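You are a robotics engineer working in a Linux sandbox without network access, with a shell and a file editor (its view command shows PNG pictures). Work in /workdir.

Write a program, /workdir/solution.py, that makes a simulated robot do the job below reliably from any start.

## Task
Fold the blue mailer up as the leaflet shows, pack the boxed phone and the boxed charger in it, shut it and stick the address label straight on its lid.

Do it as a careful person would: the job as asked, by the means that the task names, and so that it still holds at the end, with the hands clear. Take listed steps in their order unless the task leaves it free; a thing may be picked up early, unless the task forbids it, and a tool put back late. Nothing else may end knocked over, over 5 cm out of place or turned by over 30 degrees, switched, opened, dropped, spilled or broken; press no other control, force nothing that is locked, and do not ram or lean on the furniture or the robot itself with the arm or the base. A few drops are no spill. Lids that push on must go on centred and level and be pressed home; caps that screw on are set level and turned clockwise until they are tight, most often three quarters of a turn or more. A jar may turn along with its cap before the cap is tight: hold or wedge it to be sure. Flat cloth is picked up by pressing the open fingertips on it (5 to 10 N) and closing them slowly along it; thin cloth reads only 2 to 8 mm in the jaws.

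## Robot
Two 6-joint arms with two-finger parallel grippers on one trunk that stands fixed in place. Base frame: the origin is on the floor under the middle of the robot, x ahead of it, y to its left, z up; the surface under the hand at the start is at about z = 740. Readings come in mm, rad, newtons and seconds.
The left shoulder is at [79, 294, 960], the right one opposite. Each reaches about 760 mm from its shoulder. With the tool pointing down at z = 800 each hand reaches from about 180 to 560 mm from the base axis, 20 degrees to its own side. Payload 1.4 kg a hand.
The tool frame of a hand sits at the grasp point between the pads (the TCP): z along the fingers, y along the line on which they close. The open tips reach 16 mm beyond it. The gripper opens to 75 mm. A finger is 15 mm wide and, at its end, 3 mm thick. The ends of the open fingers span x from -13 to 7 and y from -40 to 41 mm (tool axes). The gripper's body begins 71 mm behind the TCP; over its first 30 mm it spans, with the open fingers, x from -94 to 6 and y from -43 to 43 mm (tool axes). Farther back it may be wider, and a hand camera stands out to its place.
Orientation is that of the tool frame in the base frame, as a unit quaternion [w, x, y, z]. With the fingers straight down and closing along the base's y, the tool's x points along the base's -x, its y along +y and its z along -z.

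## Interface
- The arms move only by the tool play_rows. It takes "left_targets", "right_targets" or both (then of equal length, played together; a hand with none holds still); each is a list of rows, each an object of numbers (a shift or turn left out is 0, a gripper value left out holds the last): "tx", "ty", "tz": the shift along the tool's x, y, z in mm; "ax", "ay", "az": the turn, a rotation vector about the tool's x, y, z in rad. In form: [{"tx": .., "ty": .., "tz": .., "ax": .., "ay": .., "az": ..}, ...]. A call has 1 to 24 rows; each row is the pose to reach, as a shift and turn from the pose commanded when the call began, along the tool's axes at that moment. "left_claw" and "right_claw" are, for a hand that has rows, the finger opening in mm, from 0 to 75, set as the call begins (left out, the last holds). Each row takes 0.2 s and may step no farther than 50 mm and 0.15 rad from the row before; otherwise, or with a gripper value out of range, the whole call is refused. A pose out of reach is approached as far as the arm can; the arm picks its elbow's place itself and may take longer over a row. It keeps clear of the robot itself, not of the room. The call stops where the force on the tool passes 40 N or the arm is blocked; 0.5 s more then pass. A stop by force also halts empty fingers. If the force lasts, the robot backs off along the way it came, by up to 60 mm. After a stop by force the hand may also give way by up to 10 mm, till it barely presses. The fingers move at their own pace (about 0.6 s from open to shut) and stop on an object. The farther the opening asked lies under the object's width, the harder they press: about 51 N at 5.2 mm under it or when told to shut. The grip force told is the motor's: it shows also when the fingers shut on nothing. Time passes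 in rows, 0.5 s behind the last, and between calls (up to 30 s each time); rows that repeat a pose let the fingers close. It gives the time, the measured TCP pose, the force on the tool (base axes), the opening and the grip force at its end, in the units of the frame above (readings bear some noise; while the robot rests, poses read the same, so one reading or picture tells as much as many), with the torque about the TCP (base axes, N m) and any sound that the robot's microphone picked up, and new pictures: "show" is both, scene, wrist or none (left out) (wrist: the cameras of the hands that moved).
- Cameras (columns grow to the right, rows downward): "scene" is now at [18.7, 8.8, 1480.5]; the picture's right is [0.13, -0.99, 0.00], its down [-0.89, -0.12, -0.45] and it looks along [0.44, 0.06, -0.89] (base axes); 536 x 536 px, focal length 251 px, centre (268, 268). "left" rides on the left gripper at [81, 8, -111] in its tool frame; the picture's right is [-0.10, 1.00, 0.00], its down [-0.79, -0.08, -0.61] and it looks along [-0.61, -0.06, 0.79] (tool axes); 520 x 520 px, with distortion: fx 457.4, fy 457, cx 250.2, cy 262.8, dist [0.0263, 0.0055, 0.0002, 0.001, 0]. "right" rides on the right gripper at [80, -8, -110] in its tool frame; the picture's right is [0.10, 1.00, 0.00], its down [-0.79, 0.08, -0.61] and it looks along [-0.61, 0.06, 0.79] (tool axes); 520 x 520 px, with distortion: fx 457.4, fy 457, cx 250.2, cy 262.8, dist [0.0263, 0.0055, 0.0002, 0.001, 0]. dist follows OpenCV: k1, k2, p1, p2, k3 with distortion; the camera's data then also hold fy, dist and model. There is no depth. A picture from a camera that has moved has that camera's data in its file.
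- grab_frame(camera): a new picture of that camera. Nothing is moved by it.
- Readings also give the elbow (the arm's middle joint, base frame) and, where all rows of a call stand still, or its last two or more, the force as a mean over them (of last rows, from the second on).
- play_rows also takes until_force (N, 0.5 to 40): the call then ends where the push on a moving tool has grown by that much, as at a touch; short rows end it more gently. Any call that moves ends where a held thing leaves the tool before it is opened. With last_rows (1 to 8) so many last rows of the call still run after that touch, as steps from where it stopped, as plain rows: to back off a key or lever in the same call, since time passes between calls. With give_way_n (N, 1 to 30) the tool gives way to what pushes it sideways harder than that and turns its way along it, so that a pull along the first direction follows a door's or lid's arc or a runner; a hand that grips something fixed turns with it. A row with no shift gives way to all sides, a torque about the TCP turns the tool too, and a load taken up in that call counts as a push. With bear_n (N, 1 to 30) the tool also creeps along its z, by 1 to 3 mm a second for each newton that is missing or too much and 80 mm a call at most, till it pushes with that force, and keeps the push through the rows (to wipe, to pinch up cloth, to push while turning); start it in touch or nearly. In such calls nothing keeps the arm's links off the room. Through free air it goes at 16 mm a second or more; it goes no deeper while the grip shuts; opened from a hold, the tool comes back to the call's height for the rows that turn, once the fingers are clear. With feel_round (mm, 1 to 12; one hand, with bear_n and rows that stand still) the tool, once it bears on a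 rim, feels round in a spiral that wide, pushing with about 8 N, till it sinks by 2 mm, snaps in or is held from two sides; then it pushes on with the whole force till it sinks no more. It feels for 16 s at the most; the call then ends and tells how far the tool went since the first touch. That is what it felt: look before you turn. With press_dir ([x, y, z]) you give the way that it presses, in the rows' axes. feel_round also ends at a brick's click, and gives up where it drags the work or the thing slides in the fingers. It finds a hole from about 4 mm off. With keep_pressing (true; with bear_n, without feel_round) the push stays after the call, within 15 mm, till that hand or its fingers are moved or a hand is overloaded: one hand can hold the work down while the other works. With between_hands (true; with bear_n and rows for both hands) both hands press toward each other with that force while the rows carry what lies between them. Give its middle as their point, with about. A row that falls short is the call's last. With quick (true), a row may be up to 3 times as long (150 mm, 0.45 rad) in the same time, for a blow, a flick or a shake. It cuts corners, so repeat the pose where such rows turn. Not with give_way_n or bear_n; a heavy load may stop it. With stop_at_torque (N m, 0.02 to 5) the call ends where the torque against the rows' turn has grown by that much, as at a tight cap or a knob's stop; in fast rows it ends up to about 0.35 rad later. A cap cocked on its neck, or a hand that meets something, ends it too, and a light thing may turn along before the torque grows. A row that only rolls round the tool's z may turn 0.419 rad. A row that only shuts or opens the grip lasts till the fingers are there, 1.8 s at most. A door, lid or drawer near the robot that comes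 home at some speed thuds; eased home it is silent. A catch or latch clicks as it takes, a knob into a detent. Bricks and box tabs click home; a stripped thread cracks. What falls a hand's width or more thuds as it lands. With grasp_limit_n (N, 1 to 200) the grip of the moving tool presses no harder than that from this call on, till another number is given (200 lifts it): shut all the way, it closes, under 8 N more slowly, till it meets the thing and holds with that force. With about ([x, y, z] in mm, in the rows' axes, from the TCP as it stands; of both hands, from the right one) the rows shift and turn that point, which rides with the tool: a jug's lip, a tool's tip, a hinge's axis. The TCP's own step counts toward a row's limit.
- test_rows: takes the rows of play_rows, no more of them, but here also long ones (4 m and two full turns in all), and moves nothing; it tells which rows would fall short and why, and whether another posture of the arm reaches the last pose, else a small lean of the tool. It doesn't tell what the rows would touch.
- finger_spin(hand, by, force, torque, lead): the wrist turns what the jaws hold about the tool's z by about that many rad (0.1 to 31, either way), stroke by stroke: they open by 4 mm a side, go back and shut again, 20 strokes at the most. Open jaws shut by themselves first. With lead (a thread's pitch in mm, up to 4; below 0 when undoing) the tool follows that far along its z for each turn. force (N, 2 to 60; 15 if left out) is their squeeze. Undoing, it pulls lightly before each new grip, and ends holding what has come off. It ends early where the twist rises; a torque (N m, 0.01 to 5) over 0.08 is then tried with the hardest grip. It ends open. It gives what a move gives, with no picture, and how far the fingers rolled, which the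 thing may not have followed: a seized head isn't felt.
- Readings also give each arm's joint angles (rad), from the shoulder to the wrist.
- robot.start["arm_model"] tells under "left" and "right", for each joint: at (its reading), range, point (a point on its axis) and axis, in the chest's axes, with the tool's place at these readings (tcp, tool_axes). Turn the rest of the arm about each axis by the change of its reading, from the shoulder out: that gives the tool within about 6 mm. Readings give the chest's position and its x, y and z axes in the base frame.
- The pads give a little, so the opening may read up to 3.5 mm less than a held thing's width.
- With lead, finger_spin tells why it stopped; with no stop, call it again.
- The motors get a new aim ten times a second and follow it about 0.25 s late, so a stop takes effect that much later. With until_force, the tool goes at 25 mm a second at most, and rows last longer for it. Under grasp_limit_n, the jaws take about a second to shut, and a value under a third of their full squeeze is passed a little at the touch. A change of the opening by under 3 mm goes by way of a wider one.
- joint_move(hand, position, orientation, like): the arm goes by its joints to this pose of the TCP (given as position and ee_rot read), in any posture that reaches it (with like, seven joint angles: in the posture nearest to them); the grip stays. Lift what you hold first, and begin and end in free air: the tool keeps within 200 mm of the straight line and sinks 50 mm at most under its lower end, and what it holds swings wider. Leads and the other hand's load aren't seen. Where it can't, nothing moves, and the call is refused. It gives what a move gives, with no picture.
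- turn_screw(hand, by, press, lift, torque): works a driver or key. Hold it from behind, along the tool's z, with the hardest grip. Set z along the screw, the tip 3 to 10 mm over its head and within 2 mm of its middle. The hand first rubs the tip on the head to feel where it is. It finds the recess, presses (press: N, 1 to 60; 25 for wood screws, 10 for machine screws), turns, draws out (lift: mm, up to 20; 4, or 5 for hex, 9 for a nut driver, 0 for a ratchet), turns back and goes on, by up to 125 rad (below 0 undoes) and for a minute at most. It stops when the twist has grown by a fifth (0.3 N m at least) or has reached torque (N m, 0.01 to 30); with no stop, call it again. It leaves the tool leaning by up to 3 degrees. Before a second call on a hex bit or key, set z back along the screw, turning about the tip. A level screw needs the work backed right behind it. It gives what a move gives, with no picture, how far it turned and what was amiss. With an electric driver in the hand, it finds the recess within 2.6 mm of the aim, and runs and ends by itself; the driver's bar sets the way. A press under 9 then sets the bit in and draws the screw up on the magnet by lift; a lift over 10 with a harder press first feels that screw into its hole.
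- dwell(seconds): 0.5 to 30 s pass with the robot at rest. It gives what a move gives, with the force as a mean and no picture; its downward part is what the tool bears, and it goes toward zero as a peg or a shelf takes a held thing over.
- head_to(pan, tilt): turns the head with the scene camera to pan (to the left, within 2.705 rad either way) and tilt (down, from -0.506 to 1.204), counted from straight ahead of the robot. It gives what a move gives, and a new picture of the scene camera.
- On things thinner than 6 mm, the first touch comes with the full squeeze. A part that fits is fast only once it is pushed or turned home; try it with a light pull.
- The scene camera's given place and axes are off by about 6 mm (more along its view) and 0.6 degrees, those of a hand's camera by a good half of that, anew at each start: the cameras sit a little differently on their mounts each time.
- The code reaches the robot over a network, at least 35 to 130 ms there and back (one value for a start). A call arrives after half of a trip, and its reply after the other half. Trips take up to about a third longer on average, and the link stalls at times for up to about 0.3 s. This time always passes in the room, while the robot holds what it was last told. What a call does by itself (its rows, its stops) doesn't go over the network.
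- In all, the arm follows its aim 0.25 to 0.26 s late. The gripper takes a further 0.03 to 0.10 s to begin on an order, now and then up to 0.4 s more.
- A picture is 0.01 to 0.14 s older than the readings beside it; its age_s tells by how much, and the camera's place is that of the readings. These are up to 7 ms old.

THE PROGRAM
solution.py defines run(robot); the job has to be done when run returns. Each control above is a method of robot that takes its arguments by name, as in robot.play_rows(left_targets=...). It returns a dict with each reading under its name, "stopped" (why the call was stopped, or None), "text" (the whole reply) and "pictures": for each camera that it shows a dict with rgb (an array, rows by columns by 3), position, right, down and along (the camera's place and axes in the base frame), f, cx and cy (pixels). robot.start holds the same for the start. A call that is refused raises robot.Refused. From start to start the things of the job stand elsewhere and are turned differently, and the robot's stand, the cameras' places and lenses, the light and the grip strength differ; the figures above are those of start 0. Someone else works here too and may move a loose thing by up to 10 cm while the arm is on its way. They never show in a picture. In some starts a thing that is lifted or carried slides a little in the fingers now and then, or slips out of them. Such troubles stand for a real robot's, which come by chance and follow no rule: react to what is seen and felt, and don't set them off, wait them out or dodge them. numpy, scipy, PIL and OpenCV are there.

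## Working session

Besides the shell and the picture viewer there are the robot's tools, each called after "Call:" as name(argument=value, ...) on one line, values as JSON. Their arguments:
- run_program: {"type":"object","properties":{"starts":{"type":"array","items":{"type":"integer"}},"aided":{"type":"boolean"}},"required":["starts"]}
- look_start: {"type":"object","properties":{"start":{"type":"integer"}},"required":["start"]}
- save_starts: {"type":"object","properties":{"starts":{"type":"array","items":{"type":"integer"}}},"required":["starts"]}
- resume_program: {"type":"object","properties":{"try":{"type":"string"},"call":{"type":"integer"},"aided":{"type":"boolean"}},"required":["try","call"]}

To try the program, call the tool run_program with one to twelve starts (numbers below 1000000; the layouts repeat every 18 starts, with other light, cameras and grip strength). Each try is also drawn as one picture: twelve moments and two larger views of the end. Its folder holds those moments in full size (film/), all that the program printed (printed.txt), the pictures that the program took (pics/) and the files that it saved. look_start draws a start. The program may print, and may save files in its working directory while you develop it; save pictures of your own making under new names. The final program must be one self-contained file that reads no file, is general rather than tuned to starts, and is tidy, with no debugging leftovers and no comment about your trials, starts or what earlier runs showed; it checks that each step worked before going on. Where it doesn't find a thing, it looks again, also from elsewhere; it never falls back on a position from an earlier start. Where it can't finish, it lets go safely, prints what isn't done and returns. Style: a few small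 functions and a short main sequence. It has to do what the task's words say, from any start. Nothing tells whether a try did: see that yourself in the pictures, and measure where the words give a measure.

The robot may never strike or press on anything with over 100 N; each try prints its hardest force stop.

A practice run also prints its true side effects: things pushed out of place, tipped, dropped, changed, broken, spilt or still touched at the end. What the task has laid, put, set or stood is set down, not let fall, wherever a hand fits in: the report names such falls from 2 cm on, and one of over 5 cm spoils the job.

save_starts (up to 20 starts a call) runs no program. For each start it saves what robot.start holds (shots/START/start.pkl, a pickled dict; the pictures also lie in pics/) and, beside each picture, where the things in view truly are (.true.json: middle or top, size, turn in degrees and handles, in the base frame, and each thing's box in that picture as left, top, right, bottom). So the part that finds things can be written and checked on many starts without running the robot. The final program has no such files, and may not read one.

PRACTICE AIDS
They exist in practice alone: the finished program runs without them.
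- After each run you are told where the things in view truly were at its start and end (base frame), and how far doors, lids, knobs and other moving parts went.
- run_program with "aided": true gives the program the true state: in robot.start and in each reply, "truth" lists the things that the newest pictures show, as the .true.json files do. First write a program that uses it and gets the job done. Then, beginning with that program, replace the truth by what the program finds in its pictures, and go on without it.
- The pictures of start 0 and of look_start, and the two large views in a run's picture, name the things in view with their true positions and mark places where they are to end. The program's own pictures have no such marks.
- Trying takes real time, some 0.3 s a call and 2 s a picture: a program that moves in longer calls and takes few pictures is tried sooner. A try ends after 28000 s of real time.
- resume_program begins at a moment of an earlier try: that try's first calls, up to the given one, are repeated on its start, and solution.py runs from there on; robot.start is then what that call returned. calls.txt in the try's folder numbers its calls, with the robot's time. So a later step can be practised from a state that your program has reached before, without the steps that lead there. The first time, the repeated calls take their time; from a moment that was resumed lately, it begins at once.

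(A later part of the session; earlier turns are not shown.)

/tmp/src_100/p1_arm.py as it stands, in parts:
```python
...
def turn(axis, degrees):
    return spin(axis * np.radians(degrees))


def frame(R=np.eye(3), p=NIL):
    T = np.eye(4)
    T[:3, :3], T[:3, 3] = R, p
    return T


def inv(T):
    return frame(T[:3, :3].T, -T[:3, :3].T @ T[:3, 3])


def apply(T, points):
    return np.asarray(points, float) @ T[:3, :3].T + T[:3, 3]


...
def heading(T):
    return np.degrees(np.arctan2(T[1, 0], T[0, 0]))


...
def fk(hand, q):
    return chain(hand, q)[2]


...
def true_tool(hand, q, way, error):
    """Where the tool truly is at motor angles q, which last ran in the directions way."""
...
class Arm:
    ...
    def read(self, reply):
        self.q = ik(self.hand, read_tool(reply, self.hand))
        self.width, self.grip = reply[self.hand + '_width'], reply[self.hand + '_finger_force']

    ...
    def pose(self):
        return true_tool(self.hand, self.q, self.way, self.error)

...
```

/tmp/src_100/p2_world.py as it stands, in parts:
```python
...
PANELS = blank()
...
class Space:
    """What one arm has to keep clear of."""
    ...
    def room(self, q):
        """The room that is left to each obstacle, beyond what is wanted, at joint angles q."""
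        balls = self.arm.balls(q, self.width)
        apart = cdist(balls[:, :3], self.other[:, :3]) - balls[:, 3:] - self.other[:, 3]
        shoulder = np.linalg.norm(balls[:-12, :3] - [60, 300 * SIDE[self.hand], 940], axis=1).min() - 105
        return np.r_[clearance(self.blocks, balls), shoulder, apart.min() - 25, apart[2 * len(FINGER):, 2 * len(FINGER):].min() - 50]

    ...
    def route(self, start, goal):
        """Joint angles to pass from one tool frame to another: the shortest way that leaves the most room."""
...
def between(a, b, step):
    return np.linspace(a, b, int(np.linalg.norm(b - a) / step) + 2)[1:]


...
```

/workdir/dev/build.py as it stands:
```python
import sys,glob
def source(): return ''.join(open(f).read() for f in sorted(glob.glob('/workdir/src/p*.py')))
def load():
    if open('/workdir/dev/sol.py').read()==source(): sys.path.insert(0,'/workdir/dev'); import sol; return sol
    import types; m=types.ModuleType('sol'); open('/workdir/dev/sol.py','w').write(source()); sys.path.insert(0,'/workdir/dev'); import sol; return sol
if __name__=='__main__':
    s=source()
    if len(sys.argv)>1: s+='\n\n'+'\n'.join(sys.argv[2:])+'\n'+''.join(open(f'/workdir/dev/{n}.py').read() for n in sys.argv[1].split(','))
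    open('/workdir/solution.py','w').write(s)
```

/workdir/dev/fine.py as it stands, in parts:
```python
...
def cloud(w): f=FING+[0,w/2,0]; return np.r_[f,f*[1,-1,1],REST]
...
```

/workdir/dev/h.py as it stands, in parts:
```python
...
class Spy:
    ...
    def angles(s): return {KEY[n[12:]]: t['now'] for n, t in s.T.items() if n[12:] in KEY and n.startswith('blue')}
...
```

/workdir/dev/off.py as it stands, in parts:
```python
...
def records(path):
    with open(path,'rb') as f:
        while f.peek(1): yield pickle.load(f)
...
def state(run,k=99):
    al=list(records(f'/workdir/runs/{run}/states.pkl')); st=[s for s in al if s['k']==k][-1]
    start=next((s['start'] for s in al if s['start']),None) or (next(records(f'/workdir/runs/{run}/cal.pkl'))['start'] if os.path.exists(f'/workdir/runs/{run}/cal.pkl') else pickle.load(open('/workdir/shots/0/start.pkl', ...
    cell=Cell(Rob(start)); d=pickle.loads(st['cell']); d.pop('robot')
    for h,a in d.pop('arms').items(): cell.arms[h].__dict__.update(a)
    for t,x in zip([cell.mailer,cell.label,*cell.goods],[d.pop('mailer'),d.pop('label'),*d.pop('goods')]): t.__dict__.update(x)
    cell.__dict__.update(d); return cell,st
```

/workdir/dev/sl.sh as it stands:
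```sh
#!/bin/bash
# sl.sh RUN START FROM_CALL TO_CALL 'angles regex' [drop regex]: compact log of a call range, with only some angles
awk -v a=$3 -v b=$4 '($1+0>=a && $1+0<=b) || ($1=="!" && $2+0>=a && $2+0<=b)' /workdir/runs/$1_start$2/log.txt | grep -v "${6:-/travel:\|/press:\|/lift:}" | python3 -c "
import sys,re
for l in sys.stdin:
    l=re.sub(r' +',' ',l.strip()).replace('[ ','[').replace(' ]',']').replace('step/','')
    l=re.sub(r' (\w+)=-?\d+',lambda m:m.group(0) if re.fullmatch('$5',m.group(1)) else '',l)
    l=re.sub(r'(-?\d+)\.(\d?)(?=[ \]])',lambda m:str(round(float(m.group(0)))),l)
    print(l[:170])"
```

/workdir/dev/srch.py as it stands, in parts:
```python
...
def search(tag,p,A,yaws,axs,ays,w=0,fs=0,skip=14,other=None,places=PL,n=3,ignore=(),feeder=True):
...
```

```bash
cd /workdir; grep '^===' runs/100_start113/log.txt | cut -c1-120; grep -n ' t[0-9][0-9]* ' runs/100_start113/log.txt | awk -F: '$2+0>400' | head -5 | cut -c1-200;  grep '^===\|MOVED' runs/100_start141/log.txt | cut -c1-140 | head -30
```

```text
=== 0 start the front wall (call 60, clock 114, real 96, cpu 7) M[419 102 -30.6] 
=== 1 raise the back wall (call 240, clock 435, real 301, cpu 18) M[350 63 2.0] F=27
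=== 2 fold the back wall (call 267, clock 489, real 344, cpu 21) M[359 52 0.1] F=20 B=38
=== 3 lift the front wall (call 284, clock 525, real 376, cpu 23) M[358 52 0.4] F=20 rbe=-11 B=84 lbe=-11
=== 4 fold the front wall (call 284, clock 525, real 376, cpu 23) M[358 52 0.4] F=20 rbe=-11 B=84 lbe=-11
=== 5 fold the left front ear (call 307, clock 567, real 414, cpu 24) M[359 52 0.1] F=83 rbe=-7 rfe=-10 lfe=-10 B=61 Lid
=== 6 fold the right front ear (call 340, clock 635, real 467, cpu 26) M[359 52 0.0] F=84 rbe=-7 rfe=-10 lfe=89 B=62 Lid
=== 7 fold the right back ear (call 369, clock 695, real 514, cpu 28) M[359 52 0.0] F=84 rbe=-7 rfe=89 lfe=89 B=62 Lid=-
=== 8 fold the left back ear (call 395, clock 750, real 559, cpu 30) M[359 51 0.0] F=84 rbe=89 rfe=89 lfe=89 rw=7 B=84 T
=== 9 fold the left wall (call 425, clock 816, real 605, cpu 31) M[359 52 -0.1] F=82 rbe=89 rfe=89 lfe=89 rw=7 B=84 lbe=
=== 10 fold the right wall (call 495, clock 940, real 713, cpu 34) M[358 58 -1.2] F=83 rbe=89 rfe=89 lfe=89 rw=7 lo=90 B
=== 11 pack the phone (call 561, clock 1056, real 808, cpu 37) M[356 52 -0.7] ri=90 rt=89 F=84 ro=90 rbe=89 rfe=89 lfe=8
=== stop pack the phone FAILED Trouble('it does not work') M[307 64 -1.5] t90 ri=91 rt=89 F=91 ro=90 rbe=90 rfe=89 lfe=9
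463:568 travel/travel:497            r [ 129.6 -236.1   36.2] e[ 7.4 -0.2  2.2] w75 g0 r6 | M[379 56 -5.5] t65 ri=90 rt=89 F=84 ro=90 rbe=89 rfe=89 lfe=89 rw=5 lo=90 B=83 lt=88 li=91 lbe=89 lw=3
464:570 step/pack:1597               r [ 121.6 -236.     2.4] e[-0.6 -0.1 -1.6] w75 g0 r2 | M[385 55 -5.3] t84 ri=90 rt=89 F=84 ro=90 rbe=89 rfe=89 lfe=89 rw=5 lo=90 B=84 lt=88 li=91 lbe=89 lw=3
465:571 step/pack:1598               r [ 121.6 -236.7    1.1] e[-0.6 -0.8 -2.9] w56 g31 r4 | M[385 55 -5.3] t84 ri=90 rt=89 F=84 ro=90 rbe=89 rfe=89 lfe=89 rw=5 lo=90 B=84 lt=88 li=91 lbe=89 lw=3
466:572 step/pack:1601               r [ 124.9 -234.3   32.9] e[2.7 1.6 3.9] w56 g31 r4 | M[385 55 -5.3] t84 ri=90 rt=89 F=84 ro=90 rbe=89 rfe=89 lfe=89 rw=5 lo=90 B=84 lt=88 li=91 lbe=89 lw=3
467:574 travel/travel:497            r [ -7.3 -17.4  97.6] e[ -4.3 -17.4  18.6] w56 g31 r13 | M[396 62 -5.5] t79 ri=90 rt=89 F=84 ro=90 rbe=89 rfe=89 lfe=89 rw=5 lo=90 B=84 lt=88 li=91 lbe=89 lw=3
=== 0 start the front wall (call 60, clock 114, real 95, cpu 6) M[295 89 37.0] 
   MOVED 76 boxed charger [ 449. -210.  750.] -> [ 411. -246.  750.] -104.0
   MOVED 171 address label [293. 396. 815.] -> [292. 405. 831.] -55.0
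   MOVED 174 address label [292. 405. 831.] -> [377. 349. 867.] -92.0
   MOVED 175 address label [377. 349. 867.] -> [437. 200. 996.] -173.0
   MOVED 176 address label [437. 200. 996.] -> [ 375.  118. 1085.] 146.0
   MOVED 181 address label [ 375.  118. 1085.] -> [397. -72. 906.] 163.0
   MOVED 182 address label [397. -72. 906.] -> [ 343. -141.  832.] 171.0
   MOVED 195 address label [ 343. -141.  832.] -> [ 372. -137.  744.] 169.0
=== 1 raise the back wall (call 197, clock 354, real 261, cpu 16) M[317 37 19.0] F=24
   MOVED 212 boxed phone [ 254. -272.  749.] -> [ 285. -301.  749.] 104.0
   MOVED 231 boxed charger [ 411. -246.  750.] -> [ 415. -285.  750.] -100.0
   MOVED 251 boxed charger [ 414. -286.  750.] -> [ 414. -255.  750.] -100.0
   MOVED 278 address label [ 370. -131.  744.] -> [ 316. -146.  744.] 155.0
=== stop raise the back wall FAILED Trouble('it does not work') M[314 39 1.0] F=23 [{'name': 'address label', 'centre': [312.0, -144.0, 744.
```

```bash
cd /workdir; bash dev/sl.sh 100 113 545 570 'F|B|Lid' 'XXX'; echo;  bash dev/sl.sh 100 141 140 182 'F|B|Lid' 'XXX'
```

```text
545 fold_side/seat_wall:1406 r [-30 -102 63] e[-1 -2 0] w22 g0 r3 | M[356 52 -1] F=84 B=83
547 stand_by/travel:496 r [-24 -132 89] e[-1 -1 0] w22 g0 r2 | M[356 52 -1] F=84 B=83
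549 stand_by/travel:497 r [21 -194 231] e[1 -1 -2] w75 g0 r7 | M[356 52 -1] F=84 B=83
551 TRACK ['s', 'r'] err [2 2 0] ri:91/100 rt:88/79 F:84/84 B:83/83 (0.2s)
553 travel/travel:497 r [-16 -90 86] e[-2 0 -2] w0 g36 r2 | M[356 52 -1] F=84 B=83
555 fold_side/press:556 r [-15 -90 72] e[-1 0 -2] w0 g37 r3 | M[356 52 -1] F=84 B=83
556 fold_side/press:557 r [-16 -92 66] e[-2 -2 -2] w0 g36 r16 | M[356 52 -1] F=84 B=83
557 fold_side/lift:565 r [-15 -92 93] e[1 0 2] w0 g37 r6 | M[356 52 -1] F=84 B=83
558 stand_by/travel:496 r [-28 -90 124] e[-1 2 1] w0 g36 r3 | M[356 52 -1] F=84 B=83
559 stand_by/travel:497 r [19 -193 235] e[0 0 1] w75 g0 r4 | M[356 52 -1] F=84 B=83
561 TRACK ['s', 'r'] err [2 1 0] F:84/84 ro:90/90 B:87/83 Lid:-5/-0 (0.3s)
562 release/lift:565 l [-16 42 87] e[-1 2 -2] w0 g0 r3 | M[356 52 -1] F=84 B=83
564 stand_by/travel:496 l [-13 48 103] e[2 1 1] w0 g0 r4 | M[356 52 -1] F=84 B=83
565 stand_by/travel:497 l [16 192 230] e[1 -1 -3] w75 g0 r9 | M[356 52 -1] F=84 B=83
566 travel/travel:497 r [114 -259 95] e[0 2 -2] w75 g0 r11 | M[356 52 -1] F=84 B=83
568 travel/travel:497 r [130 -236 36] e[7 0 2] w75 g0 r6 | M[379 56 -6] t65 F=84 B=83
570 pack:1597 r [122 -236 2] e[-1 0 -2] w75 g0 r2 | M[385 55 -5] t84 F=84 B=84

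141 travel/travel:497 l [-83 -36 25] e[-2 -1 -1] w74 g0 r7 | M[306 38 18]
143 TRACK ['s', 'l'] err [4 0 0] (0.1s)
145 pry_front/press:556 l [-82 -37 7] e[0 -2 0] w74 g0 r5 | M[306 38 18]
146 pry_front/press:557 l [-83 -37 0] e[-1 -2 0] w74 g0 r19 | M[306 38 18]
147 pry_front:1136 l [-86 -37 0] e[-4 -2 0] w60 g9 r19 | M[304 37 18]
148 pry_front:1137 l [-84 -37 10] e[2 0 -1] w60 g10 r15 | M[304 37 18] F=16
149 pry_front:1140 l [-76 -38 20] e[4 0 -1] w59 g20 r14 | M[304 37 18] F=38
150 pry_front:1141 l [-82 -37 25] e[-1 1 2] w66 g0 r11 | M[303 38 18] F=13
151 pry_front:1142 l [-88 -39 83] e[-1 -1 -2] w70 g0 r5 | M[304 38 18] F=13
152 stand_by/travel:497 l [76 181 234] e[1 2 1] w75 g0 r6 | M[304 38 18] F=13
153 stand_by/travel:497 r [-42 -188 232] e[2 0 -2] w75 g0 r2 | M[304 38 18] F=13
156 TRACK ['s', 'l', 'r'] err [4 0 0] F:13/13 (0.4s)
159 travel/travel:497 l [2 238 18] e[2 -2 -2] w0 g41 r3 | M[304 38 18] F=13
161 TRACK ['s', 'l'] err [4 0 0] (0.1s)
162 travel/travel:497 r [-2 -240 18] e[-2 0 -2] w0 g41 r4 | M[304 38 18] F=13
164 TRACK ['s', 'r'] err [3 -1 0] (0.1s)
166 slide_mailer/together:1085 l [1 239 3] e[1 -1 -3] w0 g42 r2 | M[304 38 18] F=13
166 slide_mailer/together:1085 r [-3 -240 5] e[-3 0 -1] w0 g42 r5 | M[304 38 18] F=13
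167 slide_mailer/together:1085 l [2 233 1] e[2 7 1] w0 g42 r8 | M[302 39 18] F=13
167 slide_mailer/together:1085 r [-1 -226 0] e[-1 0 0] w0 g42 r8 | M[302 39 18] F=13
168 slide_mailer/together:1085 l [3 232 1] e[-9 10 1] w0 g41 r9 | M[302 39 18] F=13
168 slide_mailer/together:1085 r [1 -226 0] e[-6 3 0] w0 g42 r6 | M[302 39 18] F=13
169 line_up/slide_mailer:1099 l [10 228 1] e[-2 5 1] w0 g41 r11 | M[308 37 18] F=13
169 line_up/slide_mailer:1099 r [5 -230 0] e[-1 -1 0] w0 g40 r7 | M[308 37 18] F=13
170 line_up/slide_mailer:1099 l [12 227 1] e[0 4 1] w0 g42 r10 | M[313 37 18] F=13
170 line_up/slide_mailer:1099 r [12 -231 0] e[6 -2 0] w0 g41 r4 | M[313 37 18] F=13
171 slide_mailer/together:1085 l [3 244 26] e[3 0 1] w0 g42 r4 | M[313 37 18] F=13
171 slide_mailer/together:1085 r [1 -244 25] e[1 0 0] w0 g42 r3 | M[313 37 18] F=13
172 stand_by/travel:496 r [1 -244 51] e[1 0 0] w0 g42 r3 | M[313 37 18] F=13
173 stand_by/travel:497 r [-42 -190 232] e[-2 0 -1] w75 g0 r6 | M[313 37 18] F=13
174 stand_by/travel:496 l [16 234 67] e[2 0 2] w0 g42 r3 | M[313 37 18] F=13
176 stand_by/travel:497 l [72 180 235] e[0 0 1] w74 g0 r3 | M[313 37 18] F=13
179 TRACK ['s', 'l', 'r'] err [4 0 0] (0.2s)
180 park/travel:497 r [-171 -296 286] e[-1 2 1] w75 g0 r4 | M[313 37 18] F=13
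182 travel/travel:497 l [-80 -37 27] e[0 -2 1] w74 g0 r4 | M[313 37 18] F=13
```

```bash
cd /workdir; cat src/p5_pack.py
```

```text
# ---------------------------------------------------------------- the goods

def footprint(good):
    """Balls that fill a boxed good, in its own frame."""
    length, width, height = good.size
    return np.array([[x, y, height / 2, 16] for x in np.linspace(13 - length / 2, length / 2 - 13, 5) for y in (13 - width / 2, width / 2 - 13)])


def grasps(good):
    return [at([0, 0, 4 + abs(lean) / 10], turn(Z, yaw) @ tilt(0, lean)) for lean in (0, 10, -10, 20, -20) for yaw in (0, 180)]


def best_grasp(cell, good, pose):
    """The ease and the tool frame of the best grasp of a good that lies at pose."""
    def ease(T):
        return min(space.ease([shift(pose @ T, z=z) for z in (20, 90)]), 10,
                   space.ease([shift(packed_pose(cell.place, good, -90 * np.sign(T[0, 0])) @ T, z=z) for z in (20, 70)], fixed=True))

    space = Space(cell, 'right', 75, without=good)
    space.other = space.other + 1000 * np.r_[Y, 0]
    return max(((ease(T) - k / 4, T) for k, T in enumerate(grasps(good))), key=lambda option: option[0])


def free_spot(cell, good):
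    """The nearest pose at which a good is out of the way of the work and easy to pick up; None if it lies so already."""
    def clear(blocks, pose):
        return clearance(blocks, np.c_[apply(pose, balls[:, :3]), balls[:, 3]]).min()

    balls, about = footprint(good), stack(cell.blocks(without=good)[3:])
    work = stack([block(blend(cell.mailer.pose, cell.place, t) @ T, *bounds, 45)
                  for t in (0, .5, 1) for T, bounds in zip(folded(cell.angles).values(), BOUNDS)])
    here = min(clear(about, good.pose), 0) - 2
    steps = sorted(((x, y) for x in range(-300, 301, 30) for y in range(-300, 61, 30)), key=lambda step: np.hypot(*step))
    for less, (x, y) in product((0, 15, 30), steps):
        pose, spare = shift(good.pose, x, y), 10 * bool(x or y)
        if (clear(work, pose) > spare - less and pose[0, 3] > cell.front + 50 + spare and clear(about, pose) > 2 * spare - 5 - less / 2
                and all(clear(about, blend(good.pose, pose, t)) > here - less / 4 for t in np.arange(.1, 1, .1))
                and best_grasp(cell, good, pose)[0] > spare / 2 - less / 6):
            return pose if spare else None
    return None


def slide_good(cell, good, target):
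    """Drag a good over the table to the pose target, with a fingertip on its top."""
    space, options = Space(cell, 'right', 0, without=good), []
    for lean, yaw in product((0, -15, 15, -30), range(0, 360, 45)):
        T = at([0, 0, good.size[2] + abs(lean) / 10], turn(Z, yaw) @ tilt(0, lean))
        options.append((min(space.ease([shift(pose @ T, z=z) for pose in (good.pose, target) for z in (25, 60)]), 12) - abs(lean) / 10, T))
    hand, T, way = Hand(cell, 'right', thing=good), max(options, key=lambda option: option[0])[1], inv(good.pose) @ target
    good.sure = False
    hand.travel(shift(T, z=30), 28)
    hand.press(T, -7 * Z)
    push = 3 * way[:3, 3] / np.linalg.norm(way[:3, 3]) - 7 * Z
    hand.go((blend(T, way @ T, .1), push), (way @ T, push), step=10)
    hand.lift()
    good.pose = target


def in_the_way(cell):
    """The goods that had better lie elsewhere, the outermost first, and where."""
    spots = [(good, free_spot(cell, good)) for good in sorted(cell.goods, key=lambda good: good.pose[1, 3]) if not good.placed]
    return [(good, spot) for good, spot in spots if spot is not None]


def make_room(cell):
    """Slide the goods to where they are out of the way and easy to pick up."""
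    if in_the_way(cell):
        for good in cell.goods:
            good.sure = good.placed
        look(cell)
        for _ in range(3):
            for good, spot in in_the_way(cell)[:1]:
                slide_good(cell, good, spot)
                look(cell)


def set_down(cell, good, T, pose):
    """Carry a good that is held by grasp T over the box's walls to a pose, and set it down there."""
    hand, weight = Hand(cell, 'right', thing=Thing(good.name, pose=pose)), good.size[0] / 60 * Z
    hand.travel(shift(T, z=815 - pose[2, 3]), force=weight, without=good)
    hand.go((shift(T, z=10), weight), step=15, settle=1)
    hand.go((shift(T, z=-1), -2 * Z), step=3)
    hand.arm.load = hand.arm.load[:0]
    hand.go(T, jaws=good.size[1] + 9, hold=3)
    hand.go(shift(T, z=820 - pose[2, 3]), step=25)


def pack(cell, good):
    """Pick a good up by its sides and set it down in the box; if that fails on the way, put it back."""
    def holding():
        return abs(hand.arm.width - good.size[1]) < 5

    release(cell)
    make_room(cell)
    hand, balls, good.sure = Hand(cell, 'right', thing=good), footprint(good), False
    for _ in range(3):
        T = best_grasp(cell, good, good.pose)[1]
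        hand.travel(aim_camera('right', 10 * Z, T[:3, :3], 240), 75)
        if find_closely(cell, good, 'right') < 15:
            break
    hand.travel(shift(T, z=30), 75)
    hand.go(T, step=10, settle=1)
    hand.go(T, jaws=0, grip=32, hold=5)
    if not holding():
        raise Trouble(f'the {good.name} is not in the fingers')
    hand.go((shift(T, z=25), good.size[0] / 60 * Z), step=12)
    hand.arm.load = np.c_[apply(inv(T), balls[:, :3]), balls[:, 3]]
    try:
        set_down(cell, good, T, packed_pose(cell.mailer.pose, good, -90 * np.sign(T[0, 0])))
    except Trouble:
        if holding():
            set_down(cell, good, T, good.pose)
        raise


# ---------------------------------------------------------------- the label

FREE = 64       # how much of the label hangs from the fingers


def at_label(x, z, gape, yaw, lean):
    """The tool frame, in the label's frame, with the lower fingertip x beyond the label's near edge and z above it."""
    return at([x - LABEL[0] / 2, 0, z], tilt(yaw, -lean), np.sign(yaw) * gape / 2)


def over_lid(x, z, yaw, lean, gape=0):
    """The tool frame, in the mailer's frame, with the far fingertip x beyond the lid's middle and z above the lid."""
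    return at([x, LABEL_SPOT, LID_TOP + z], tilt(yaw, -lean), -np.sign(yaw) * gape / 2)


def label_plan(cell):
    """The hand's yaw and lean for the label, and the nearest pose of the box at which the hand can lay it so."""
    space, options = Space(cell, 'left', 26, without=cell.label), []
    space.other = space.other - 1000 * np.r_[Y, 0]
    for yaw, lean in ((yaw, lean) for lean in (45, 38, 30) for yaw in (-90, 90)):
        pick = space.ease([cell.label.pose @ at_label(x, z, 26, yaw, lean) for x, z in ((-25, 40), (-12, -12), (45, 75))])
        for y, turned in ((y, turned) for y in range(0, 181, 30) for turned in (0, -10, -20, -30)):
            pose = shift(cell.mailer.pose, y=y) @ frame(turn(Z, turned))
            lay = min(100 * margin('left', pose @ over_lid(*spot, yaw, angle), space.arm.error[:6]) - 4
                      for *spot, angle in ((-4, 80, lean), (-24, 5, lean), (-24, 5, -6), (0, 0, 0)))
            room = (np.linalg.norm((pose - cell.feeder)[:2, 3]) - 250) / 3
            cost = (45 - lean) / 4 + y / 60 + abs(turned) / 8 + 2 * bool(y or turned)
            options.append((min(pick, lay, room, 10) - cost, yaw, lean, pose))
    return max(options, key=lambda option: option[0])[1:]


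def take_label(cell, yaw, lean):
    """Pinch the label by its overhang and peel it off the feeder."""
    def edge(x, z, gape=0):
        return at_label(x, z, gape, yaw, lean)

    hand = Hand(cell, 'left', thing=cell.label)
    for _ in range(3):
        hand.travel(aim_camera('left', -10 * X, tilt(yaw, -lean / 2), 210), 75)
        if find_closely(cell, cell.label, 'left') < 15:
            break
    hand.travel(edge(-25, 40, 26), 26)
    hand.go(edge(-12, -4, 26), step=15, settle=1)
    hand.go(edge(-5, -12, 26), edge(7, -12, 26), step=5, settle=1)
    hand.go(edge(7, -7, 26), edge(10.5, 3, 26), step=4, settle=1)
    for gape in (14, 6, 0):
        hand.go(edge(10.5, 3, gape), jaws=gape, hold=3 * (gape == 0))
    hand.go(edge(14, 15), edge(24, 35), edge(34, 55), edge(45, 75), edge(40, 100), step=6)


def lay_label(cell, yaw, lean):
    """Touch the label's far end to the lid, lay the rest down behind it, and draw the fingers off it."""
    hand, slope = Hand(cell, 'left'), np.radians(92 - lean)
    x, z, end = LABEL[0] / 2 - FREE * np.cos(slope), FREE * np.sin(slope), LABEL[0] / 2 - FREE
    hand.arm.load = np.array([[side, 0, 16 + along, 14] for side in (-18, 18) for along in (10, 32, 54)], float)
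    for _ in range(3):
        hand.travel(over_lid(x, z + 35, yaw, lean))
        if not has_moved(cell, 'left'):
            break
    hand.arm.load = hand.arm.load[:0]
    hand.go(over_lid(x, z + 8, yaw, lean), step=10, settle=1)
    hand.go(over_lid(x, z, yaw, lean), over_lid(end + 12.2, z - 10, yaw, lean), step=3)
    hand.go(over_lid(end + 7, 25, yaw, lean), over_lid(end + 4.5, 14, yaw, lean), step=3)
    hand.go(over_lid(end + 5, 14, yaw, 20), over_lid(end + 7, 14, yaw, -4), step=8)
    hand.go(over_lid(end + 7, 14, yaw, -6, 8), jaws=8)
    for gape in (18, 30, 42):
        hand.go((over_lid(end + 9, 0, yaw, -6, gape), [-2, 0, -8, 0, 4 * gape, 0]), jaws=gape)
    hand.lift(25)


def stick_label(cell):
    release(cell)
    yaw, lean, pose = label_plan(cell)
    if gap(pose, cell.mailer.pose) @ [1, 100] > 5:
        slide_mailer(cell, pose)
        look(cell)
    park(cell, 'right')
    cell.label.sure = False
    take_label(cell, yaw, lean)
    lay_label(cell, yaw, lean)
    press_label(cell, yaw)


def press_label(cell, yaw):
    """Press the label down all over with both fingertips, pushing the lid a little toward the front."""
    hand, push = Hand(cell, 'left'), np.array([-4, 0, -13])
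    for gape, y in product((12, 39, 66), (0, 20, -20)):
        T = shift(over_lid(0, 0, yaw, 0), y=y)
        hand.go(shift(T, z=16), jaws=gape, step=12, hold=1)
        hand.go(shift(T, z=-1), (T, .3 * push), (T, push), step=4, hold=2)
        hand.go(hand.pose, shift(hand.pose, z=16), step=8)
```

```bash
cd /workdir; ls runs/100_start113/ runs/100_start113/pics | tail -60 | tr '\n' ' '; sed -n 563,572p runs/100_start113/calls.txt; awk '/^=== 11/,0' runs/100_start113/log.txt | grep 'find\|MOVED' | head; cat dev/off.py | head -60
```

```text
634_scene.json 634_scene.png 635_left.json 635_left.png 636_right.json 636_right.png 641_scene.json 641_scene.png 655_scene.json 655_scene.png 656_left.json 656_left.png 657_right.json 657_right.png 662_scene.json 662_scene.png 667_scene.json 667_scene.png 668_left.json 668_left.png 675_scene.json 675_scene.png 676_left.json 676_left.png 677_right.json 677_right.png 680_scene.json 680_scene.png 681_left.json 681_left.png 685_scene.json 685_scene.png 686_right.json 686_right.png 700_scene.json 700_scene.png 701_left.json 701_left.png 702_right.json 702_right.png 706_right.json 706_right.png 729_scene.json 729_scene.png 730_left.json 730_left.png 731_right.json 731_right.png 736_scene.json 736_scene.png 740_right.json 740_right.png 768_scene.json 768_scene.png 769_left.json 769_left.png 770_right.json 770_right.png 775_scene.json 775_scene.png 563 1059.8 s joint_move
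564 1060.8 s play_rows
565 1065.8 s play_rows
566 1069.2 s play_rows
567 1069.5 s grab_frame
568 1072.3 s play_rows
569 1073.5 s play_rows
570 1074.3 s play_rows
571 1076.1 s play_rows
572 1077.3 s play_rows
      find right phone [ 478.7 -183.7  740. ] 80 score 0.76
      find scene phone [357.2  50.3 743. ] 73 score 0.48
      find scene phone [356.8  52.  740. ] -90 score 0.72
      find scene phone [362.1  48.6 743. ] 69 score 0.43
      find scene phone [356.8  52.  740. ] -90 score 0.73
      find scene charger [366.6  82.4 762. ] 129 score 0.13
      find scene charger [ 341.5 -322.4  740. ] -43 score 0.78
   MOVED 609 boxed phone [354.  50. 749.] -> [ 321. -164.  749.] 179.0
      find scene phone [444.5 107.9 743. ] 92 score -0.35
      find scene phone [ 323.8 -165.   740. ] -91 score 0.75
"""offline helpers: revive dumped views / states"""
import build,pickle,glob,sys,time,os; S=build.load(); from sol import *
np.set_printoptions(precision=1,suppress=True,linewidth=200)
def records(path):
    with open(path,'rb') as f:
        while f.peek(1): yield pickle.load(f)
def revive(d,start):
    v=View.__new__(View); v.__dict__.update(d); v.sort(*table_tint(start['pictures'][v.name])); return v
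class Rob:
    def __init__(s,start): s.start=start
def calibrated(run):
    d=next(records(f'/workdir/runs/{run}/cal.pkl')); c=Cell(Rob(d['start'])); views=[revive(v,d['start']) for v in d['views']]
    c.mailer.pose=d['pose']; return c,views,d
def state(run,k=99):
    al=list(records(f'/workdir/runs/{run}/states.pkl')); st=[s for s in al if s['k']==k][-1]
    start=next((s['start'] for s in al if s['start']),None) or (next(records(f'/workdir/runs/{run}/cal.pkl'))['start'] if os.path.exists(f'/workdir/runs/{run}/cal.pkl') else pickle.load(open('/workdir/shots/0/start.pkl','rb')))
    cell=Cell(Rob(start)); d=pickle.loads(st['cell']); d.pop('robot')
    for h,a in d.pop('arms').items(): cell.arms[h].__dict__.update(a)
    for t,x in zip([cell.mailer,cell.label,*cell.goods],[d.pop('mailer'),d.pop('label'),*d.pop('goods')]): t.__dict__.update(x)
    cell.__dict__.update(d); return cell,st
```

```bash
cd /workdir/dev; cat > t1.py <<'E'
from off import *
cell,st=state('100_start113',11); cell.held=None
print(cell.angles['back'],cell.angles['lid'],cell.angles['tuck'],cell.angles['wing',-1],[ (g.pose[:3,3],heading(g.pose)) for g in cell.goods],cell.corner,cell.leaflet)
R={x[0]:x for x in records('/workdir/runs/100_start113/servo.pkl') if x[1]=='right'}
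L={x[0]:x for x in records('/workdir/runs/100_start113/servo.pkl') if x[1]=='left'}
cell.arms['left'].q=L[565][4]
arm=cell.arms['right']; good=cell.goods[0]
names=['table','plate','pole','wallL','wallR','leaflet','feeder','label','phone','charger']+list(PANELS)+['sh','o1','o2']
for a,b in ((559,566),(566,568)):
    A,B=(true_tool('right',R[k][3],R[k][6],arm.error) for k in (a,b)); sp=Space(cell,'right',75); nodes=sp.route(A,B)
    print(a,b,np.degrees(nodes))
    for p,q in zip(nodes,nodes[1:]):
        for j in between(p,q,.2):
            r=sp.room(j); k=r[10:-3].argmin()+10; print('  ',apply(inv(cell.mailer.pose),fk('right',j)[:3,3]),names[r.argmin()],'%.0f'%r.min(),names[k],'%.0f'%r[k])
E
python3 t1.py; ls ../runs/100_start113/pics | grep png | awk -F_ '$1>560 && $1<620' | tr '\n' ' '
```

```text
86.8 -5.0 1.5 4.0 [(array([ 482.9, -183. ,  740. ]), np.float64(79.0)), (array([ 341.5, -322.4,  740. ]), np.float64(-41.99999999999999))] (np.float64(1010.2949493972102), np.float64(177.96581999883404)) 705.2949493972102
559 566 [[ 23.3  11.9  88.8  70.2  69.9 -70.1]
 [ 17.9  41.7  76.8  61.5  90.  -61.1]]
   [  47.2 -209.7  217.5] wallR 40 ('wing', -1) 71
   [  73.3 -224.4  184.5] wallR 22 ('wing', -1) 67
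   [  95.6 -241.4  149.4] wallR 6 ('wing', -1) 46
   [ 113.6 -260.2  112.6] wallR -9 ('wing', -1) 34
566 568 [[ 17.9  41.7  76.8  61.5  90.  -61.1]
 [ 22.4  36.3  84.1  59.6  90.  -57.6]
 [ 20.5  50.3  76.5  53.3  90.  -59.5]]
   [  82.2 -236.2  120. ] ('wing', -1) 17 ('wing', -1) 17
   [ 103.7 -235.1   86.3] ('wing', -1) -1 ('wing', -1) -1
   [ 122.2 -235.9   50. ] wallR 1 ('wing', -1) 15
590_scene.png 591_right.png 600_scene.png 601_right.png 607_right.png 
```

```bash
cd /workdir/dev; cat > near.py <<'E'
# near.py RUN: closest approaches of the left hand (fine cloud) to the label before step 18, and tilts of the mailer
from off import *
import fine,re
for run in sys.argv[1:]:
  for d in sorted(glob.glob(f'/workdir/runs/{run}_start*')):
    name=d.split('/')[-1]
    try: cell,st=state(name,0)
    except Exception: continue
    t=st['T']['address label']; F=frame(turn(Z,t['yaw']+90),t['centre']); log=open(d+'/log.txt').read()
    end=int((re.search(r'=== 18 .*?call (\d+)',log) or [0,9999])[1]); out=[]
    for x in records(d+'/servo.pkl'):
        if x[1]=='left' and 60<x[0]<end:
            T=true_tool('left',x[4],x[6],cell.arms['left'].error)
            if np.linalg.norm(T[:3,3]-F[:3,3])<280:
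                P=apply(inv(F)@T,fine.cloud(20)); dd=np.linalg.norm(np.maximum(np.abs(P)-[40,30,0],0),axis=1)
                out.append((dd.min(),x[0],x[2].split('/')[0][:10]+'/'+x[2].split('/')[1][:10],fine.cloud(20)[dd.argmin()].round()))
    tl=sorted(((int(m[3]),m[1],m[2]) for m in re.finditer(r'(?m)^ ?(\d+) (\S+) .*\] t(\d+) ',log) if 'raise_back' not in m[2]),reverse=True)
    print(name[9:],int(name[9:])%18,' '.join('%.0f@%d %s %s;'%o for o in sorted(out,key=lambda o:o[0])[:3]),'| tilt',tl[:3])
E
python3 near.py 100 099
```

```text
108 0 18@315 fold_side/raise_side [-34.  57. -73.]; 24@316 fold_side/raise_side [-43.  57. -73.]; 29@313 travel/travel:497 [-34.  57. -73.]; | tilt [(13, '104', 'travel/travel:497'), (1, '126', 'step/fold_back:1236')]
110 2 3@120 slide_mail/together:1 [-90.  34. -62.]; 8@119 slide_mail/together:1 [-90.  10. -62.]; 20@111 travel/travel:497 [-90.  10. -62.]; | tilt [(13, '197', 'travel/travel:497'), (1, '219', 'step/fold_back:1236')]
111 3 9@96 slide_mail/together:1 [  6.  34. -62.]; 13@97 slide_mail/together:1 [  6.  43. -71.]; 16@89 travel/travel:497 [  6.  29. -50.]; | tilt [(14, '181', 'travel/travel:497'), (1, '240', 'fold_front/fork_front:1212'), (1, '203', 'step/fold_back:1236')]
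113 5 132@169 slide_mail/together:1 [-70.  57. -88.]; 134@174 slide_mail/together:1 [-56.  57. -73.]; 134@175 stand_by/travel:496 [-56.  57. -73.]; | tilt [(90, '730', 'park/travel:497'), (90, '729', 'park/travel:497'), (90, '725', 'stand_by/travel:497')]
117 9 11@444 fold_side/raise_side [-43.  57. -73.]; 13@445 fold_side/raise_side [-43.  57. -73.]; 17@430 fold_side/start_side [-43.  57. -73.]; | tilt [(13, '214', 'travel/travel:497'), (1, '530', 'slide_mailer/together:1085'), (1, '530', 'slide_mailer/together:1085')]
119 11 53@99 slide_mail/together:1 [ 105.   22. -105.]; 56@126 slide_mail/together:1 [-43.  57. -73.]; 57@100 slide_mail/together:1 [ 105.   22. -105.]; | tilt [(13, '181', 'travel/travel:497'), (1, '203', 'step/fold_back:1236'), (1, '147', 'step/pry_front:1140')]
120 12 27@99 slide_mail/together:1 [-20.  57. -73.]; 29@100 slide_mail/together:1 [-20.  57. -73.]; 37@91 travel/travel:497 [-20.  57. -73.]; | tilt [(10, '160', 'travel/travel:497'), (1, '182', 'step/fold_back:1236')]
122 14 25@401 fold_side/raise_side [-20.  57. -73.]; 30@399 travel/travel:497 [-20.  57. -73.]; 32@265 travel/travel:497 [-94. -11. -94.]; | tilt [(11, '177', 'travel/travel:497'), (1, '199', 'step/fold_back:1236')]
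123 15 21@123 slide_mail/together:1 [-34.  57. -73.]; 24@101 slide_mail/together:1 [-70.  57. -73.]; 25@231 slide_mail/together:1 [-20.  57. -73.]; | tilt [(13, '254', 'travel/travel:497'), (1, '308', 'step/fold_back:1236')]
125 17 31@116 slide_mail/together:1 [  6.  43. -71.]; 40@117 slide_mail/together:1 [  6.  43. -71.]; 40@108 travel/travel:497 [  6.  29. -50.]; | tilt [(4, '196', 'travel/travel:497'), (1, '217', 'step/fold_back:1236')]
137 11 42@99 slide_mail/together:1 [ 105.   22. -105.]; 46@98 slide_mail/together:1 [ 105.   22. -105.]; 50@143 slide_mail/together:1 [-70.  57. -73.]; | tilt [(14, '224', 'travel/travel:497'), (1, '246', 'step/fold_back:1236')]
141 15 7@166 slide_mail/together:1 [-90.  10. -62.]; 9@168 slide_mail/together:1 [-90.  10. -62.]; 9@170 line_up/slide_mail [-90.  26. -65.]; | tilt []
100 10 28@512 fold_side/raise_side [-70.  57. -73.]; 29@99 slide_mail/together:1 [-94.  43. -71.]; 32@100 slide_mail/together:1 [-94.  43. -71.]; | tilt [(10, '159', 'travel/travel:482'), (1, '181', 'step/fold_back:1220'), (1, '124', 'step/pry_front:1124')]
101 11 54@98 slide_mail/together:1 [ 105.   22. -105.]; 55@125 slide_mail/together:1 [-43.  57. -73.]; 56@297 slide_mail/together:1 [-34.  57. -73.]; | tilt [(11, '181', 'travel/travel:482'), (3, '145', 'step/pry_front:1124'), (1, '711', 'fold_side/seat_wall:1996')]
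103 13 69@117 slide_mail/together:1 [ 105.   22. -105.]; 69@158 slide_mail/together:1 [-20.  57. -73.]; 72@150 travel/travel:482 [-20.  57. -73.]; | tilt [(14, '198', 'travel/travel:482'), (1, '220', 'step/fold_back:1220')]
105 15 19@400 travel/travel:482 [-94.  11. -94.]; 22@183 slide_mail/together:1 [-20.  57. -73.]; 22@101 slide_mail/together:1 [-70.  57. -73.]; | tilt [(11, '258', 'travel/travel:482'), (4, '790', 'fold_side/seat_wall:1992'), (4, '785', 'fold_side/seat_wall:1992')]
106 16 19@169 slide_mail/together:1 [-43.  57. -73.]; 23@120 slide_mail/together:1 [-56.  57. -73.]; 24@173 line_up/slide_mail [-56.  57. -73.]; | tilt [(14, '223', 'travel/travel:482'), (1, '537', 'slide_mailer/together:1069'), (1, '537', 'slide_mailer/together:1069')]
107 17 29@116 slide_mail/together:1 [  6.  43. -71.]; 37@117 slide_mail/together:1 [  6.  43. -71.]; 39@108 travel/travel:482 [  6.  29. -50.]; | tilt [(14, '175', 'travel/travel:482'), (1, '197', 'step/fold_back:1220')]
90 0 14@350 fold_side/raise_side [-34.  57. -73.]; 20@351 fold_side/raise_side [-34.  57. -73.]; 21@347 travel/travel:482 [-34.  57. -73.]; | tilt [(14, '105', 'travel/travel:482'), (1, '127', 'step/fold_back:1220')]
91 1 58@139 slide_mail/together:1 [ 105.   22. -105.]; 62@140 slide_mail/together:1 [ 105.   22. -105.]; 70@131 travel/travel:482 [ 105.   22. -105.]; | tilt [(23, '196', 'travel/travel:482'), (1, '218', 'step/fold_back:1220')]
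92 2 29@121 slide_mail/together:1 [-90.  34. -62.]; 31@141 slide_mail/together:1 [-94.  43. -71.]; 31@120 slide_mail/together:1 [-90.  34. -62.]; | tilt [(14, '242', 'travel/travel:482'), (1, '706', 'fold_side/seat_wall:1986'), (1, '625', 'fold_side/seat_wall:1986')]
93 3 9@97 slide_mail/together:1 [  6.  43. -71.]; 13@98 slide_mail/together:1 [  6.  43. -71.]; 15@90 travel/travel:482 [  6.  29. -50.]; | tilt [(11, '155', 'travel/travel:482'), (2, '177', 'step/fold_back:1220'), (1, '668', 'fold_side/seat_wall:1996')]
95 5 147@401 travel/travel:482 [-56.  57. -73.]; 150@145 slide_mail/together:1 [-56.  57. -73.]; 151@148 stand_by/travel:481 [-56.  57. -73.]; | tilt [(14, '198', 'travel/travel:482'), (3, '689', 'fold_side/seat_wall:1996'), (3, '688', 'fold_side/seat_wall:1993')]
97 7 31@330 fold_side/raise_side [-20.  57. -73.]; 35@328 travel/travel:482 [-20.  57. -73.]; 39@331 fold_side/raise_side [-20.  57. -73.]; | tilt [(13, '127', 'travel/travel:482'), (1, '149', 'step/fold_back:1220')]
```

```bash
cd /workdir/dev; nproc; cat dry.py
```

```text
2
"""offline dry run of the opening with a perfect robot (no pictures but the start's)"""
import os,glob,build,pickle,json,time,sys; S=build.load(); from sol import *
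np.set_printoptions(precision=1,suppress=True,linewidth=200)
class Fake:
    class Refused(Exception): pass
    def __init__(s,k):
        s.start=pickle.load(open(f'/workdir/shots/{k}/start.pkl','rb')); s.k=k; s.T={h:read_tool(s.start,h) for h in SIDE}; s.w=dict.fromkeys(SIDE,75); s.n=s.rows=0
    def reply(s):
        r=dict(text='heard: click',stopped=None); s.n+=1
        for h in SIDE:
            a=s.cell.arms[h]; T=fk(h,a.goal_q) if s.soft else s.T[h]
            r.update({h+'_position':T[:3,3],h+'_ee_rot':np.roll(Rotation.from_matrix(T[:3,:3]).as_quat(),1),h+'_width':s.w[h],h+'_finger_force':18})
        return r
    def joint_move(s,hand,position,orientation):
        s.T[hand]=frame(Rotation.from_quat(np.roll(orientation,-1)).as_matrix(),position); s.soft=False; return s.reply()
    def play_rows(s,**kw):
        s.soft=True
        for h in SIDE:
            s.w[h]=kw.get(h+'_claw',s.w[h]); s.rows+=len(kw.get(h+'_targets',[]))
        return s.reply()
    def grab_frame(s,camera):
        for f in sorted(glob.glob(f'/workdir/runs/*_start{s.k}/cal.pkl')): return dict(pictures=dict(scene=pickle.load(open(f,'rb'))['views'][0]['picture']))
        try: return pickle.load(open(f'/workdir/runs/076_start{s.k}/survey.pkl','rb'))
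        except OSError: return s.start
import traceback
NAMES=['table','plate','pole','wallL','wallR','leaflet','feeder','label','phone','charger']+list(PANELS)+['other','otherbody']
_move=Rig.move; BAD={}
def move(cell,paths,**kw):
    for h,p in paths.items(): check(cell,h,p,**kw)
    _move(cell,paths,**kw)
def check(cell,hand,path,**kw):
    fr=[f for f in traceback.extract_stack() if f.name not in('move','check','together','go','<lambda>','<module>')]; trav=fr[-1].name=='travel'
    who=[f for f in fr if f.name not in('travel','press','lift','follow','approach')][-1]; key=f'{who.name}:{who.lineno} {hand[0]}'+(' T' if trav else '')
    sp=Space(cell,hand,kw.get('jaws') or cell.arms[hand].width)
    for T,_ in path:
        m=margin(hand,T); r=sp.room(ik(hand,T)); b=BAD.setdefault(key,{})
        if m<.05: b['reach']=min(b.get('reach',9),round(m,2))
        for n,v,lim in zip(NAMES,r,[-18,-8,-10,-8,-8,-8,-8,-8]+[-9 if trav else -99]*19+[-15,-25]):
            if v<lim: b[n]=min(b.get(n,9),round(v))
Rig.move=move
def look(cell,doubt=()):
    free=[hand for hand in SIDE if not cell.held or hand!=cell.held[0]]
    for hand in sorted(free,key=lambda hand:cell.arms[hand].goal[2,3]): stand_by(cell,hand)
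S.track=lambda cell,views,doubt=():(cell.mailer.pose,cell.angles)
S.has_moved=lambda *a:False; S.look=look; S.calibrate=lambda c,v:None; S.approach=lambda h,T,j:h.travel(T,j); S.find_closely=lambda *a:0
mv=Rig.play
class V:
    def __init__(s,*a): pass
for k in map(int,sys.argv[1:]):
    r=Fake(k); c=r.cell=Cell(r); t=time.time(); BAD.clear(); S.View=View
    scene=seek(c,find_all); c.place=working_place(c); print('start',k,c.mailer.pose[:2,3],round(heading(c.mailer.pose)),'->',c.place[:2,3],'corner',np.array(c.corner),'front',round(c.front),'leaflet',round(c.leaflet)); S.View=V
    try:
        hand_views(c); line_up(c); print('prepared',r.n,r.rows,f'{time.time()-t:.0f}s')
        for what,action,aims,done in __import__('itertools').islice(job(c),int(os.environ.get('N',99))):
            line_up(c)
            if what.startswith('pack'): 
                def play(cell,a,*p,**o):
                    if o.get('right_claw')==0 and o.get('grasp_limit_n')==32: o['right_claw']=GOODS[what.split()[-1]][1]
                    mv(cell,a,**o)
                Rig.play=play; action(); Rig.play=mv; action.args[1].placed=True
            else:
                action()
                c.angles.update(aims); look(c)
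    except Trouble as e: print('TROUBLE',e,traceback.format_exc().splitlines()[-8:-3:2])
    print('calls',r.n,'rows',r.rows,f'{time.time()-t:.0f}s')
    for key,b in BAD.items():
        b={k:v for k,v in b.items() if k in NAMES[1:10]+['reach'] or v<-30}
        if b: print('  ',key,' '.join(f'{k}:{v}' for k,v in b.items()))
```

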